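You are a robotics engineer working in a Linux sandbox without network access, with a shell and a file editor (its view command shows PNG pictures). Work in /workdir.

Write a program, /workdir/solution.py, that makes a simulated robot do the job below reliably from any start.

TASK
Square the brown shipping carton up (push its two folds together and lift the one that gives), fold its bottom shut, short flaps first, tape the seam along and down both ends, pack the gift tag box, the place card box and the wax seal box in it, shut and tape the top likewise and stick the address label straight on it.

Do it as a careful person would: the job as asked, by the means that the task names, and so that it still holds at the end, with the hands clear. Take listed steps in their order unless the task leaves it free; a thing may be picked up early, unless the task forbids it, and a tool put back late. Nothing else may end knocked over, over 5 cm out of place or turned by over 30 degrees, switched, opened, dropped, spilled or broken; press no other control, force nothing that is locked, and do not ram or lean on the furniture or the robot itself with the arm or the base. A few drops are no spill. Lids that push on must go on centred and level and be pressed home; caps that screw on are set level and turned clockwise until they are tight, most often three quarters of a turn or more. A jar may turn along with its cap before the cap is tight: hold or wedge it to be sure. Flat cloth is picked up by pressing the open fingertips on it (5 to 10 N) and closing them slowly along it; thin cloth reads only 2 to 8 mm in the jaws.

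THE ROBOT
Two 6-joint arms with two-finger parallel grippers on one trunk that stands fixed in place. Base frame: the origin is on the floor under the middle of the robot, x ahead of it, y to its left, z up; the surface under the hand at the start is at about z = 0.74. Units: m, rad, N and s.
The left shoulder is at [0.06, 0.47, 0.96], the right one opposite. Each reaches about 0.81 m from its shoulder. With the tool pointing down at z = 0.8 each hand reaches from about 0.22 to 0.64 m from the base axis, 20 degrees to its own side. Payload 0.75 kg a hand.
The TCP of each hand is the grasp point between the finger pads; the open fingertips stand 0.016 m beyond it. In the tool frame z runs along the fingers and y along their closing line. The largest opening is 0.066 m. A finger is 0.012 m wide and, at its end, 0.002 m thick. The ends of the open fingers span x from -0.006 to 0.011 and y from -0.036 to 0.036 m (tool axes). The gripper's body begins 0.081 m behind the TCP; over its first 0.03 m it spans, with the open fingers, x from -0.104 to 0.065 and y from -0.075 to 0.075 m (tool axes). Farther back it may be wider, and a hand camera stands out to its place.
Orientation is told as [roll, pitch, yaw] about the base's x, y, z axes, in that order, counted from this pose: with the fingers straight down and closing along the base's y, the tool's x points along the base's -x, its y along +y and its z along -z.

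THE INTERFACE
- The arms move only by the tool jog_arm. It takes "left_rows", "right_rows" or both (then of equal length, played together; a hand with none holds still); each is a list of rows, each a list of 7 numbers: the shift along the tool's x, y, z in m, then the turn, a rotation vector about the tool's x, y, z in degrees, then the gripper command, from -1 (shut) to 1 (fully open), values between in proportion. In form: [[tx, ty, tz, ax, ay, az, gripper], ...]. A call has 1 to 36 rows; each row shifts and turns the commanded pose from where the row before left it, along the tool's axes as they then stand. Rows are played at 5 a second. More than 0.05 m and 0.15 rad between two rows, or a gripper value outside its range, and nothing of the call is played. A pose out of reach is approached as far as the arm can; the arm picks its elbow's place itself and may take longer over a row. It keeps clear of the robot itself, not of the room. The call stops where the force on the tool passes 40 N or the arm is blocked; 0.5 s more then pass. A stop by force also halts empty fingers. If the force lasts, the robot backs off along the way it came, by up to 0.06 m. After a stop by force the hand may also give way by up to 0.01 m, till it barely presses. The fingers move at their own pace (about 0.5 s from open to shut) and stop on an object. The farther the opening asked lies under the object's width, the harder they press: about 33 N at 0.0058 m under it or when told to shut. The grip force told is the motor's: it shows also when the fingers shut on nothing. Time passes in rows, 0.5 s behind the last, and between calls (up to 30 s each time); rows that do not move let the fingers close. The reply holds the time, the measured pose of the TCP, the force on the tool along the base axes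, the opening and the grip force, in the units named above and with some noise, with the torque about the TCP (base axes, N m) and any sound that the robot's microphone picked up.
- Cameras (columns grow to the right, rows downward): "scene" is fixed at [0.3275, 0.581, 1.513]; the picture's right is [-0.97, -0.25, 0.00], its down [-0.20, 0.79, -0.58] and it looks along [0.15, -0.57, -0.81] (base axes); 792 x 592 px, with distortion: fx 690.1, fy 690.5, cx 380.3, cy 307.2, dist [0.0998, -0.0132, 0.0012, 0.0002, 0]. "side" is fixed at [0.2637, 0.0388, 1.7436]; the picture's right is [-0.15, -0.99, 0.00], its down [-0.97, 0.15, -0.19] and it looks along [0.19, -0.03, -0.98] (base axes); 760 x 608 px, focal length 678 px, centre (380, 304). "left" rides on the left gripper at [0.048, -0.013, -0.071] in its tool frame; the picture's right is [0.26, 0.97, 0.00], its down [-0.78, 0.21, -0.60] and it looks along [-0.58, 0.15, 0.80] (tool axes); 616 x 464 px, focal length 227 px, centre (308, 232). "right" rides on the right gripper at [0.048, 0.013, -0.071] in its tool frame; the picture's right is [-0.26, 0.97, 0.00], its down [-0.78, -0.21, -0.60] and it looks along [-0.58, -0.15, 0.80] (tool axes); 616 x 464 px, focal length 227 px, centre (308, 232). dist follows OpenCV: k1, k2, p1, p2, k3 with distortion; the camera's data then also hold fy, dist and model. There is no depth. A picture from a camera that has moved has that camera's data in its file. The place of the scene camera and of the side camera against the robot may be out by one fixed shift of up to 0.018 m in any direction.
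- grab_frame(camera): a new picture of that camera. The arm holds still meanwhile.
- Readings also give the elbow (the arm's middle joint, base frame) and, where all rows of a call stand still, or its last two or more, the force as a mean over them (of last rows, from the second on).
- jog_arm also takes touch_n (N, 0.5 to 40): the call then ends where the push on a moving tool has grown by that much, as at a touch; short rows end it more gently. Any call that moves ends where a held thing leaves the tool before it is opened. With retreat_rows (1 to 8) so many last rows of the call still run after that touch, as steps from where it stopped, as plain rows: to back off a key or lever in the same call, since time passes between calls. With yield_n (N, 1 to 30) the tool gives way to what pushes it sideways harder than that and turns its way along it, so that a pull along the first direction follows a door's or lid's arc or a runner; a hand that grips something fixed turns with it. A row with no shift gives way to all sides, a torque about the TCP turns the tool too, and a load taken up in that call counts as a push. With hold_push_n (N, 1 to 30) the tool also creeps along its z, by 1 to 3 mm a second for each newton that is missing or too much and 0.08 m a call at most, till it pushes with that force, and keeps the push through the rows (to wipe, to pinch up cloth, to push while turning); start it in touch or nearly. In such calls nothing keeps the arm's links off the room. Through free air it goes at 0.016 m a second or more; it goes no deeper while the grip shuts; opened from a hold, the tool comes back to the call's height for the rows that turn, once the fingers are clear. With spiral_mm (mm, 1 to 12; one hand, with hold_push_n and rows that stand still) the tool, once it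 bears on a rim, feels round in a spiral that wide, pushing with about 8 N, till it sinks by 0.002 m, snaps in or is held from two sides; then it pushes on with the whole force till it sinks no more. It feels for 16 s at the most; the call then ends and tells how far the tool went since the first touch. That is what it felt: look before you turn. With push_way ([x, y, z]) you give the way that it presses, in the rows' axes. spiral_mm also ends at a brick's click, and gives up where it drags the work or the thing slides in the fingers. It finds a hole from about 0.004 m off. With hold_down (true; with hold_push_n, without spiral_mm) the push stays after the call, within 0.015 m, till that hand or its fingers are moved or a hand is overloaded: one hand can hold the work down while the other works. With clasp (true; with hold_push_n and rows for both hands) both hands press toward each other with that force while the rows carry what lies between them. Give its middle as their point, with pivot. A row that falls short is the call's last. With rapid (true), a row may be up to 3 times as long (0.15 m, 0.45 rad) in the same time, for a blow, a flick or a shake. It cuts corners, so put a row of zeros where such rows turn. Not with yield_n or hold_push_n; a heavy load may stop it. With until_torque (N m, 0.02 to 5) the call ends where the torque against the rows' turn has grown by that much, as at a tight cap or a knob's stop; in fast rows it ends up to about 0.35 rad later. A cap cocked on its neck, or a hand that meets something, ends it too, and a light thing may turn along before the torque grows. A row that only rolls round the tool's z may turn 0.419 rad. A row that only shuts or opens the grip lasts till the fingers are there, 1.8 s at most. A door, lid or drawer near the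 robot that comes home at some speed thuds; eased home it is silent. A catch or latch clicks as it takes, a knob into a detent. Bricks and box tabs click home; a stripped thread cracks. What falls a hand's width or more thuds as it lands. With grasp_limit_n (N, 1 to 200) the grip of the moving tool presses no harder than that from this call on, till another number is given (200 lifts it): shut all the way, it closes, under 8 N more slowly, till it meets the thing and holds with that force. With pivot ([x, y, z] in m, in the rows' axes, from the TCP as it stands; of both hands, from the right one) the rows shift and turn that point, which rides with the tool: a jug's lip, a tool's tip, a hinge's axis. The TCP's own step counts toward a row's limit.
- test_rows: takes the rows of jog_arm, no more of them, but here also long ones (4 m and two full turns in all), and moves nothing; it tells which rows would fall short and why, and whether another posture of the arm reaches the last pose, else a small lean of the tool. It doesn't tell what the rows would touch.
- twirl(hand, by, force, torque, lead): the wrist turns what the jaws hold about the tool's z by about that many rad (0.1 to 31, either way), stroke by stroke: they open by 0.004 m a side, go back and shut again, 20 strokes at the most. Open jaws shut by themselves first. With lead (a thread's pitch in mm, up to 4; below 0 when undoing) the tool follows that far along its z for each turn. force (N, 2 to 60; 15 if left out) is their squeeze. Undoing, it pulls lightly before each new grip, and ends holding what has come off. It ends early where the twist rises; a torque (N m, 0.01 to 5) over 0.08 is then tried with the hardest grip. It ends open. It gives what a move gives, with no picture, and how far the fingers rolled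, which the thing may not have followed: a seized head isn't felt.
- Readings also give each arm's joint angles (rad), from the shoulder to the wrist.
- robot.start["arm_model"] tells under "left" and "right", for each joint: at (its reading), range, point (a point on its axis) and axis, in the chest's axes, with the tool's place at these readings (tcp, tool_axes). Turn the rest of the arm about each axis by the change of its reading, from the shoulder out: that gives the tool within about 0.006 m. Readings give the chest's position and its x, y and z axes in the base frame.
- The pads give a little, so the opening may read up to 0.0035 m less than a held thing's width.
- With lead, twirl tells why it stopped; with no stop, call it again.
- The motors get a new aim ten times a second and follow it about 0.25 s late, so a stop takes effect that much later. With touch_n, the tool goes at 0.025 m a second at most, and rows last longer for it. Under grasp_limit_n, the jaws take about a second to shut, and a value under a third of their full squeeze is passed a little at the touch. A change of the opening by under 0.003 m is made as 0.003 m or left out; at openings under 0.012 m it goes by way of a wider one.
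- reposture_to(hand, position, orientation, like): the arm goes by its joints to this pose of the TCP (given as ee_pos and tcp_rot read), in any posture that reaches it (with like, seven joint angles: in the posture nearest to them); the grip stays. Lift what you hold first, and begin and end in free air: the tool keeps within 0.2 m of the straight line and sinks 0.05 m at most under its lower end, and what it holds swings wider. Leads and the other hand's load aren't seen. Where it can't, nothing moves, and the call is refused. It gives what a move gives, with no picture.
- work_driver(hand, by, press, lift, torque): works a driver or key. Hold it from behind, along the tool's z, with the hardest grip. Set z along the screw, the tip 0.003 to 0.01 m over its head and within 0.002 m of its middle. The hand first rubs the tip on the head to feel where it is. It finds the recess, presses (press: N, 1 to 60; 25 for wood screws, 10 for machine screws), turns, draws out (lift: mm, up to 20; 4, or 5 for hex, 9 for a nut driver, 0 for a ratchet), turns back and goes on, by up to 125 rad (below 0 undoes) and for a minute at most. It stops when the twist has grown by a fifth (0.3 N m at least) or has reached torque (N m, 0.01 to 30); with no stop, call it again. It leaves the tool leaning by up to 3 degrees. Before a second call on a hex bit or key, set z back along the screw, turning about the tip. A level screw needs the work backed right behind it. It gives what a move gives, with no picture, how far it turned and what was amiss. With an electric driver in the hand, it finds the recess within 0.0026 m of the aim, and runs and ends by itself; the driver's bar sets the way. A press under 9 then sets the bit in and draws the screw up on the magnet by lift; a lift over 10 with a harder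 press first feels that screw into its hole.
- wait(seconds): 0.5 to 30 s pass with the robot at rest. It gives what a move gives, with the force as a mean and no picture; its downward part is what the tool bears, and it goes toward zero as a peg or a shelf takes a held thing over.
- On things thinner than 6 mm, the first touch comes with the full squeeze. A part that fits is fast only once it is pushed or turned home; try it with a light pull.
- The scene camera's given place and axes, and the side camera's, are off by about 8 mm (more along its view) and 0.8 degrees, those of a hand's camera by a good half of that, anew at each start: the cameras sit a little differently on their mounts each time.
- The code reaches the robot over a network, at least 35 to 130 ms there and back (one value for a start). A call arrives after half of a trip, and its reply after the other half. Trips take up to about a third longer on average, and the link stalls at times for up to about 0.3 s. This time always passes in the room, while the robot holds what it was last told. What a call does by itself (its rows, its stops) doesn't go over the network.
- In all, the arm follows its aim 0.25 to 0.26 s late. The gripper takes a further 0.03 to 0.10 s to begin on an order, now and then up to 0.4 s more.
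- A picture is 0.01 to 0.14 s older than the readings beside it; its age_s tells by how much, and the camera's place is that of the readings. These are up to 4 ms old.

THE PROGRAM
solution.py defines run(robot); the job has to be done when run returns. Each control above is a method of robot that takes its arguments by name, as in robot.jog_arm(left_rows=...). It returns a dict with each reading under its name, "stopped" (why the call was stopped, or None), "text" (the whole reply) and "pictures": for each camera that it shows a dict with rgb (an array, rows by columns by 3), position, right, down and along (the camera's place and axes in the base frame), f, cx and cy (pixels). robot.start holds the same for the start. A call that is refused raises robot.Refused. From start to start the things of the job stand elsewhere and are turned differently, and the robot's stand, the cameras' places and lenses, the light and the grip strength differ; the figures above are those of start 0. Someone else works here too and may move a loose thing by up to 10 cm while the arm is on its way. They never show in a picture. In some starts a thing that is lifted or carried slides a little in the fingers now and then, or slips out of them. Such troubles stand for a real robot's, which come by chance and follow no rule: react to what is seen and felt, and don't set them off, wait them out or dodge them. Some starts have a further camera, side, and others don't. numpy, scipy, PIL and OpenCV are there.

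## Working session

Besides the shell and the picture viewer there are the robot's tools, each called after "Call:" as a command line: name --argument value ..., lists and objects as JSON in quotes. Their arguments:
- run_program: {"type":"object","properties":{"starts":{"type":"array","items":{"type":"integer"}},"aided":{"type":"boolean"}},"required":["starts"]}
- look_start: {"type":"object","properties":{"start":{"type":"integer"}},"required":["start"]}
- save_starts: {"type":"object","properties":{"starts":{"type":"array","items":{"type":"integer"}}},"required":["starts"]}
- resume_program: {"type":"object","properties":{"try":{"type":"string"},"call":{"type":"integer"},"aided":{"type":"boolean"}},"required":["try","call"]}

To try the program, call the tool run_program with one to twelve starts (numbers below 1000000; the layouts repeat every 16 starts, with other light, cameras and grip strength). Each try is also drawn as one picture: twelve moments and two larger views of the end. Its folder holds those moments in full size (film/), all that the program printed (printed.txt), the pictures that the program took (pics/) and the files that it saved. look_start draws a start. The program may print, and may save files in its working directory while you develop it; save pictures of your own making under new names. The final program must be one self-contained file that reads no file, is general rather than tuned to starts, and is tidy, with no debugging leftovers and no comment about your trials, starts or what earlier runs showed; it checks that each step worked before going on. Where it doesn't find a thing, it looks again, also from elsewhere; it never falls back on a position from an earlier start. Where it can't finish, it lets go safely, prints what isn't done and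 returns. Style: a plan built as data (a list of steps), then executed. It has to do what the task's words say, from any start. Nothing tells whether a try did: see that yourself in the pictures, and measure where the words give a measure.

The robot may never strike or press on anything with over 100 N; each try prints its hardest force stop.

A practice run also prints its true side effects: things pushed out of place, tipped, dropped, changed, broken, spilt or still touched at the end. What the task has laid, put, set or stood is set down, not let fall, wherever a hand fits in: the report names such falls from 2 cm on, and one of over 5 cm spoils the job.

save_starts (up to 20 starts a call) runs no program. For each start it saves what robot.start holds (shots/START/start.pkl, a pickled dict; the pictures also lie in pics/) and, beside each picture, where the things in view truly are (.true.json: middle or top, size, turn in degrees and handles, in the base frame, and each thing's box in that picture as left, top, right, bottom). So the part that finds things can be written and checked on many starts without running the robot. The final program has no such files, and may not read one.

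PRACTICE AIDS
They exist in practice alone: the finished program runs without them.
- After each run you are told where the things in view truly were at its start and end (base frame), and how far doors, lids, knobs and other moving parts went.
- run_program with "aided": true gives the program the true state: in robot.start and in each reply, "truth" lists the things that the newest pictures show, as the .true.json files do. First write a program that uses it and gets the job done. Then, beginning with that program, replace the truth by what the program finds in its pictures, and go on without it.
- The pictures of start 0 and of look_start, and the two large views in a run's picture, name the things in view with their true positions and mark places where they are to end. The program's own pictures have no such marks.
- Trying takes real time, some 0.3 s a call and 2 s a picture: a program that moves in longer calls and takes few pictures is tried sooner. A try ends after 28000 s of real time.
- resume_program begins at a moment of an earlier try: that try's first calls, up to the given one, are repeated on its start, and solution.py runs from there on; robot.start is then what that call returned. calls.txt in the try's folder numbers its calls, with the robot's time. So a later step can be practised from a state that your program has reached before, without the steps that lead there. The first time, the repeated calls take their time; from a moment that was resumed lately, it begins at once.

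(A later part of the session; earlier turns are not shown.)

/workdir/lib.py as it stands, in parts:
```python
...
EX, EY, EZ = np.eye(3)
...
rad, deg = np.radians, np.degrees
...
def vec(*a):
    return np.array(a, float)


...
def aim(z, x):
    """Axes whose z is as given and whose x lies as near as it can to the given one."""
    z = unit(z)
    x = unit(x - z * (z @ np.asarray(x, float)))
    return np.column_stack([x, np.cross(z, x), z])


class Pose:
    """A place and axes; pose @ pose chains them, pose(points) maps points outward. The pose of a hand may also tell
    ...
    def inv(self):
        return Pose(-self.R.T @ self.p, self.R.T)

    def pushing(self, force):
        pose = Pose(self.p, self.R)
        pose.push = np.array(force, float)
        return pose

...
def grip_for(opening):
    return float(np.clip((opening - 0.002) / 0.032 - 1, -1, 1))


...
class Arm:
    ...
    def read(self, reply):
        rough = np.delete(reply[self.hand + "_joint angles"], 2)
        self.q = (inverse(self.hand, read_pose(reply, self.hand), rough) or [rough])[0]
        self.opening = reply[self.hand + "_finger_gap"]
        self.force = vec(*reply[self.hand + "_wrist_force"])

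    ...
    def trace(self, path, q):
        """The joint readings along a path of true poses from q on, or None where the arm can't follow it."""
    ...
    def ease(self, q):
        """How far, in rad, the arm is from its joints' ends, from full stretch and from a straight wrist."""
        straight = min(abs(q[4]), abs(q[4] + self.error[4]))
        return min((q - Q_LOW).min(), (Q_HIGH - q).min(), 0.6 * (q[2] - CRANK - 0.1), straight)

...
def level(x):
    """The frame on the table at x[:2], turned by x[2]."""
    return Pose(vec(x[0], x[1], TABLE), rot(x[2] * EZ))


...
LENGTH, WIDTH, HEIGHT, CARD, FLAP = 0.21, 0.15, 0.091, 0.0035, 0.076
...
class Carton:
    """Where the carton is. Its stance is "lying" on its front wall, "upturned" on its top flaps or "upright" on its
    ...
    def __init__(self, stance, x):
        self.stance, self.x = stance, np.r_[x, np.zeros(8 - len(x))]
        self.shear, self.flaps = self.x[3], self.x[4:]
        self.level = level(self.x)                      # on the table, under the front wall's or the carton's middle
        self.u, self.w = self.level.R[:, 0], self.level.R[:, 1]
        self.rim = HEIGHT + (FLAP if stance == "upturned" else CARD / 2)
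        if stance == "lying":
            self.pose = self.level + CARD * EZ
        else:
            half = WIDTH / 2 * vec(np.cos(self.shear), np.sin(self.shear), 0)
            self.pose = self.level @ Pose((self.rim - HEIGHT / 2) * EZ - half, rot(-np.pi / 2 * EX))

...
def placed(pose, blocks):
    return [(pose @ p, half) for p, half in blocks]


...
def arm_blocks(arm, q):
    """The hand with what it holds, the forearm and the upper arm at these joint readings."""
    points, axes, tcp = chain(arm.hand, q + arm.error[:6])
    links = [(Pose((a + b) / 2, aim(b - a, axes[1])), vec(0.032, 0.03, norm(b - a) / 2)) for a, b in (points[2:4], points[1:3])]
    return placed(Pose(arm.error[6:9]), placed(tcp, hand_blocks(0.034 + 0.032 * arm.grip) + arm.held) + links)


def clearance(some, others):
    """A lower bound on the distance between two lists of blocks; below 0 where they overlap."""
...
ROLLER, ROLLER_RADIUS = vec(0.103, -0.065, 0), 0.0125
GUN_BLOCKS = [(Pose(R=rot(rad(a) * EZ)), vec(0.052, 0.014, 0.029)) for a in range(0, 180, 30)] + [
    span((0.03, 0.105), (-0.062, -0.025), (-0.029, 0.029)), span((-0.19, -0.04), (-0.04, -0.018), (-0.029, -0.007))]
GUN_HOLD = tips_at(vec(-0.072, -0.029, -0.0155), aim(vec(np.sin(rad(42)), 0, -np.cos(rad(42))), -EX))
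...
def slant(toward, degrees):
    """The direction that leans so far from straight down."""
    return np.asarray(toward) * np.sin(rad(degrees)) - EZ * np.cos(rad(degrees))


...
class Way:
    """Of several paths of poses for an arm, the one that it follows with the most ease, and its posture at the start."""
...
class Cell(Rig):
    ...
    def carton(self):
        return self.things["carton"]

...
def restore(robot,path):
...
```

Call:
resume_program --try "058_start15" --call 345 --aided true

```text
start 15: the program ran to its end; ended at 546 s after 29 calls; force stops 0; side effects: none; picture: runs/059_start15/film.png
truly, at the start (base frame, m): brown shipping carton middle [0.482, 0.034, 0.742], turned -87.0 degrees; gift tag box middle [0.605, -0.354, 0.764], turned -165.0 degrees; brown shipping carton inside top [0.443, 0.032, 0.818], turned -87.0 degrees; place card box middle [0.462, -0.381, 0.763], turned -165.0 degrees; wax seal box middle [0.513, -0.29, 0.766], turned -165.0 degrees; address label middle [0.383, 0.266, 0.815], turned -103.0 degrees; brown shipping carton left bottom flap middle [0.401, 0.06, 0.748], turned to 0.0 degrees (shut 90.0, open 0.0); brown shipping carton front bottom flap middle [0.399, 0.029, 0.742], turned to 0.0 degrees (shut 90.0, open 0.0); brown shipping carton left wall middle [0.481, 0.064, 0.748], turned to 2.0 degrees (shut 90.0, open 0.0); label feeder middle [0.427, 0.256, 0.777], turned -103.0 degrees; brown shipping carton back bottom flap middle [0.406, -0.12, 0.751], turned to 0.0 degrees (shut 90.0, open 0.0); brown shipping carton left top flap middle [0.561, 0.068, 0.748], turned to 0.0 degrees (shut 90.0, open 0.0); brown shipping carton front top flap middle [0.566, 0.038, 0.742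], turned to 0.0 degrees (shut 90.0, open 0.0); brown shipping carton back wall middle [0.49, -0.116, 0.751], turned to 178.0 degrees (shut 90.0, open 0.0); brown shipping carton back top flap middle [0.574, -0.112, 0.751], turned to 0.0 degrees (shut 90.0, open 0.0); red tape gun middle [0.58, 0.33, 0.769], turned -90.0 degrees
truly, at the end (base frame, m): brown shipping carton middle [0.481, 0.029, 0.787], turned -75.0 degrees; gift tag box middle [0.444, -0.045, 0.763], turned -76.0 degrees; wax seal box middle [0.445, 0.015, 0.762], turned 105.0 degrees; address label middle [0.383, 0.266, 0.815], turned -103.0 degrees; brown shipping carton back top flap middle [0.36, -0.01, 0.861], turned to 42.6 degrees (shut 90.0, open 0.0); brown shipping carton left top flap middle [0.392, 0.073, 0.83], turned to 88.5 degrees (shut 90.0, open 0.0); brown shipping carton right top flap middle [0.424, -0.061, 0.83], turned to 88.5 degrees (shut 90.0, open 0.0); brown shipping carton left wall middle [0.381, 0.109, 0.787], turned to 87.4 degrees (shut 90.0, open 0.0); brown shipping carton front top flap middle [0.457, 0.022, 0.862], turned to 41.7 degrees (shut 90.0, open 0.0); brown shipping carton back wall middle [0.335, -0.017, 0.787], turned to 92.6 degrees (shut 90.0, open 0.0); label feeder middle [0.427, 0.256, 0.777], turned -103.0 degrees; brown shipping carton right wall middle [0.435, -0.097, 0.787], turned to 87.4 degrees (shut 90.0, open 0.0); brown shipping carton right bottom flap middle [0.424, -0.061, 0.745], turned to 89.8 degrees (shut 90.0, open 0.0); brown shipping carton back bottom flap middle [0.371, -0.007, 0.742], turned to 90.1 degrees (shut 90.0, open 0.0); brown shipping carton front bottom flap middle [0.445, 0.019, 0.742], turned to 90.0 degrees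 (shut 90.0, open 0.0); order board middle [0.525, -0.344, 0.744], turned -165.0 degrees
truly, parts that move: brown shipping carton left bottom flap turns from 90 (shut) to 0 (open) degrees: 0 at the start, 0 to 89.9 on the way, 89.8 at the end; brown shipping carton front bottom flap turns from 90 (shut) to 0 (open) degrees: 0 at the start, 0 to 90 on the way, 90 at the end; brown shipping carton left wall turns from 90 (shut) to 0 (open) degrees: 2 at the start, 2 to 87.4 on the way, 87.4 at the end; brown shipping carton back bottom flap turns from 90 (shut) to 0 (open) degrees: 0 at the start, 0 to 90.2 on the way, 90.1 at the end; brown shipping carton left top flap turns from 90 (shut) to 0 (open) degrees: 0 at the start, 0 to 100.3 on the way, 88.5 at the end; brown shipping carton front top flap turns from 90 (shut) to 0 (open) degrees: 0 at the start, -1.4 to 74.5 on the way, 41.7 at the end; brown shipping carton back wall turns from 90 (shut) to 0 (open) degrees: 178 at the start, 92.6 to 178 on the way, 92.6 at the end; brown shipping carton back top flap turns from 90 (shut) to 0 (open) degrees: 0 at the start, -1.1 to 74.7 on the way, 42.6 at the end
```

```bash
cd /workdir && ./last
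```

```text
## runs/059_start15
[(np.float64(0.19), 2, array([  23,   25,  113,   81,   75, -138])), (np.float64(0.28), 0, array([ 22,  19, 113, -86, -47,  56]))]
   clr in 43 53 [  29   33  111   87   71 -143]
[351 t=505.6] pinch r tip[ 0.36  -0.09   0.881] e[1.5 0.9 0.7] r[ 0.1  0.1 -0.3] F[-2.5 -3.8  5.3] gap0.0025
     [0.408, 0.007, 0.748] -76.0 backB=90 backT=1 frontB=90 frontT=-1 leftB=90 leftT=100 leftW=87 rightB=90 rightT=95 rightW=87
[353 t=508.2] 30 r tip[ 0.38  -0.086  0.876] e[-1.2 -0.   1.3] r[ 0.3 -0.6  0.2] F[-9.7 -5.6  7.6] gap0.0025
     [0.408, 0.007, 0.748] -76.0 backB=90 backT=28 frontB=90 frontT=-1 leftB=90 leftT=100 leftW=87 rightB=90 rightT=95 rightW=87
[354 t=511.9] 78 r tip[ 0.402 -0.08   0.847] e[-1.5 -0.1  4.3] r[ 1.  -1.9  0.6] F[-6.3 -4.1 12. ] gap0.0022
     [0.408, 0.007, 0.748] -76.0 backB=90 backT=75 backW=93 frontB=90 frontT=-1 leftB=90 leftT=100 leftW=87 rightB=90 rightT=95 rightW=87
   clr 78 39 46 [ 26  58  79  81  91 -59]
     [0.409, 0.008, 0.748] -76.0 backB=90 backT=74 backW=93 frontB=90 frontT=-1 leftB=90 leftT=88 leftW=87 rightB=90 rightT=89 rightW=87
   clr in 156 50 [ 26  29 108 -78 -44  48]
[361 t=523.6] pinch l tip[0.471 0.098 0.879] e[ 1.5 -0.8 -1.6] r[ 0.3 -0.5  0.2] F[-7.3  4.1  4.1] gap0.0022
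     [0.41, 0.008, 0.748] -76.0 backB=90 backT=74 backW=93 frontB=90 frontT=1 leftT=88 leftW=87 rightB=90 rightT=89 rightW=87
[363 t=526.3] 30 l tip[0.448 0.095 0.874] e[ 1.9  1.  -0.5] r[-0.4  0.7  0.9] F[ 9.6 -6.7  0.1] gap0.0025
     [0.408, 0.009, 0.748] -76.0 backB=90 backT=74 backW=93 frontB=90 frontT=27 leftB=90 leftT=88 leftW=87 rightB=90 rightT=89 rightW=87
[364 t=529.9] 78 l tip[0.426 0.089 0.846] e[2.  0.8 2.8] r[-1.7  1.   0.6] F[-5.4  6.8 17.1] gap0.0025
     [0.408, 0.009, 0.748] -76.0 backB=90 backT=74 backW=93 frontB=90 frontT=74 leftB=90 leftT=89 leftW=87 rightB=90 rightT=89 rightW=87
   clr 78 154 36 [ 43  39 126  -7 -71 -77]
== checkpoint pinched call 366 t=535.8
     [0.408, 0.008, 0.748] -76.0 backT=48 backW=93 frontB=90 frontT=48 leftB=90 leftT=89 leftW=87 rightB=90 rightT=89 rightW=87
upright [0.413  0.0061] [-75.3  92.5  42.9  90.   44.3  90. ] 0.7713950762016413
     [0.407, 0.009, 0.748] -75.0 backB=90 backT=43 backW=93 frontB=90 frontT=42 leftT=88 leftW=87 rightB=90 rightT=88 rightW=87
== checkpoint top call 374 t=545.2
```

View /workdir/v/s.png

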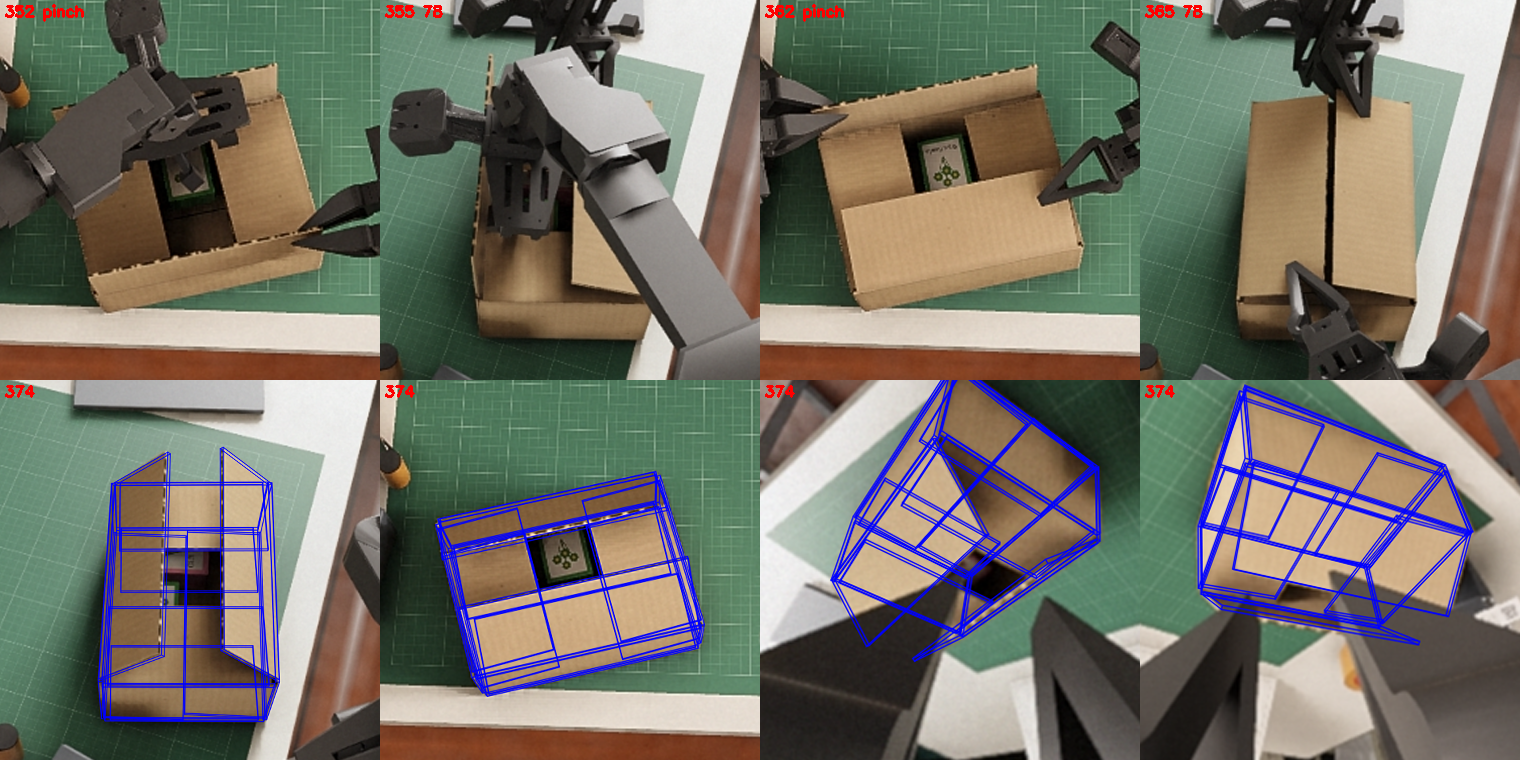

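```bash
cd /workdir
cat > src/l_tape.py <<'EOF'
# ---------------------------------------------------------------- taping a seam

END, TAIL = LENGTH / 2 + CARD, 0.052


def gun_on(carton, along, depth, face, lean, force=0.0, off=0.0, hold=GUN_HOLD):
    """The hand's pose with the gun's roller on the seam's line, so far along it to the left and so far below the top.
    face is -90 on the right end, 0 on the top and 90 on the left end; lean is the gun's slope."""
    ahead = -carton.u
    normal = ahead * np.sin(rad(face)) + EZ * np.cos(rad(face))
    nose, side = -(ahead * np.cos(rad(lean)) + EZ * np.sin(rad(lean))), np.cross(EZ, ahead)
    R = np.column_stack([nose, np.cross(side, nose), side])
    roller = carton.top + along * ahead - depth * EZ + (ROLLER_RADIUS + off) * normal
    return (Pose(roller - R @ ROLLER, R) @ hold).pushing(-force * normal + 0.2 * force * np.cross(np.cross(EZ, ahead), normal) * -1)


def tape_legs(carton, hold=GUN_HOLD):
    """The gun's way in four legs: to the right end, up it and on to the top, along the seam, and down the left end."""
    def on(*where):
        return gun_on(carton, *where, hold=hold)

    return ([on(-END, -0.06, -90, 62, 0, 0.025), on(-END, 0.0, -90, 70, 0, 0.025), on(-END, TAIL, -90, 75, 0, 0.02)],
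            [on(-END, TAIL, -90, 75), on(-END, TAIL, -90, 75, 6), on(-END, 0.025, -90, 73, 6), on(-END, 0, -90, 66, 6),
             on(-END, 0, -60, 63, 6), on(-END, 0, -30, 60, 7), on(-END, 0, 0, 58, 9), on(-0.065, 0, 0, 58, 10)],
            [on(-0.02, 0, 0, 58, 10), on(0.03, 0, 0, 52, 10), on(0.08, 0, 0, 40, 10)],
            [on(END, 0, 0, 36, 10), on(END, 0, 30, 36, 9), on(END, 0, 60, 36, 8), on(END, 0, 90, 36, 8), on(END, 0.025, 90, 36, 8),
             on(END, TAIL, 90, 36, 8)])


def flat_on(carton, along, across, height, force=0.0):
    """The pose in which the back of the shut fingers lies flat across the seam."""
    R = aim(slant(carton.w, 68), EZ)
    return Pose(carton.top - along * carton.u + across * carton.w + height * EZ - R @ vec(-0.001, 0, 0.016), R).pushing(-force * EZ)
EOF
python3 - <<'EOF'
s=open('/workdir/src/d_models.py').read()
s=s.replace('''        if stance == "lying":
            self.pose = self.level + CARD * EZ''','''        self.top = self.level.p + (self.rim + CARD / 2) * EZ
        if stance == "lying":
            self.pose = self.level + CARD * EZ''')
open('/workdir/src/d_models.py','w').write(s)
s=open('/workdir/src/l_tape.py').read()
s=s.replace("0.2 * force * np.cross(np.cross(EZ, ahead), normal) * -1","0.2 * force * np.cross(side, normal)")
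open('/workdir/src/l_tape.py','w').write(s)
EOF
cat > t.py <<'EOF'
exec(open('lib.py').read())
rig=restore(None,'runs/059_start15/ck_top.pkl'); L,R=rig.left,rig.right
for a in (L,R): a.error[:]=0
L.grip=grip_for(0.022); L.held=placed(GUN_HOLD.inv(),GUN_BLOCKS); R.grip=-1
c=Carton('upright',np.r_[0.4,0,rad(-80),rad(90),[rad(90)]*4]); print('drag',gun_on(c,0,0,0,50,10).push,gun_on(c,END,0,90,50,10).push)
for st in ('upright','upturned'):
  for yaw in (-70,-80,-90,-100,-110):
    row=''
    for x,y in ((0.38,0),(0.38,0.04),(0.42,0),(0.42,0.04),(0.475,0.04),(0.475,0.08)):
        c=Carton(st,np.r_[x,y,rad(yaw),rad(90),[rad(90)]*4]); legs=tape_legs(c); path=sum(legs,[])+[gun_on(c,END,TAIL,90,56)]
        w=Way(L,[path]); h=Way(R,[[flat_on(c,0.03,0.033,0.07),flat_on(c,0.03,0.033,0),flat_on(c,0.03,-0.045,0.02),flat_on(c,-0.06,-0.045,0.02),flat_on(c,-0.06,0.028,0)]])
        if w.path is None or h.path is None: row+=f'| {"-" if w.path is None else "L"} {"-" if h.path is None else "R"}'.ljust(26); continue
        T=L.trace(path,w.q); Hh=R.trace(h.path,h.q); e=min(L.ease(q) for q in T)
        cl=lambda a,b: min(clearance(arm_blocks(L,p),arm_blocks(R,q)) for p in a for q in b)*1e3
        row+=f'| {e:.2f}{"+" if w.q[4]>0 else "-"} {min(R.ease(q) for q in Hh):.2f} {cl(T[:11],Hh[1:2]):3.0f} {cl(T[10:11],Hh[2:4]):3.0f} {cl(T[11:14],Hh[3:4]):3.0f}'.ljust(26)
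    print(st[:4],yaw,row)
EOF
./mk e.py; python3 t.py
```

```text
drag [ -0.3473   1.9696 -10.    ] [ 1.7365 -9.8481 -2.    ]
upri -70 | - R                     | - R                     | - R                     | - R                     | - R                     | - R                     
upri -80 | - R                     | 0.15+ 0.25   1  12  12  | - R                     | - R                     | - R                     | - -                     
upri -90 | - R                     | - R                     | - R                     | - R                     | L -                     | L -                     
upri -100 | 0.13+ 0.18 -25  12  12  | L -                     | 0.10+ 0.13 -17  12  12  | L -                     | - -                     | - -                     
upri -110 | - -                     | - -                     | - -                     | - -                     | - -                     | - -                     
uptu -70 | - R                     | - R                     | - R                     | - R                     | - R                     | - R                     
uptu -80 | - R                     | - R                     | - R                     | - R                     | - R                     | - -                     
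uptu -90 | - R                     | 0.09+ 0.28  -7  12  12  | - R                     | - R                     | - R                     | - -                     
uptu -100 | 0.13+ 0.32 -25  12  12  | - R                     | - R                     | - -                     | - -                     | - -                     
uptu -110 | - R                     | - -                     | - R                     | - -                     | - -                     | - -                     
```

```bash
cd /workdir && ls && wc -l src/*.py
```

```text
__pycache__
calib.pkl
dry.py
e.py
fitarm.py
fold.py
last
lib.py
mk
mont.py
old
pics
runs
shots
shots.png
solution.py
src
start0
t.py
truthlib.py
v
  138 src/a_geo.py
  176 src/b_vis.py
  275 src/c_rig.py
  207 src/d_models.py
   45 src/e_shapes.py
   92 src/f_cell.py
   53 src/k_fold.py
   33 src/l_tape.py
  132 src/z_dev.py
 1151 total
```

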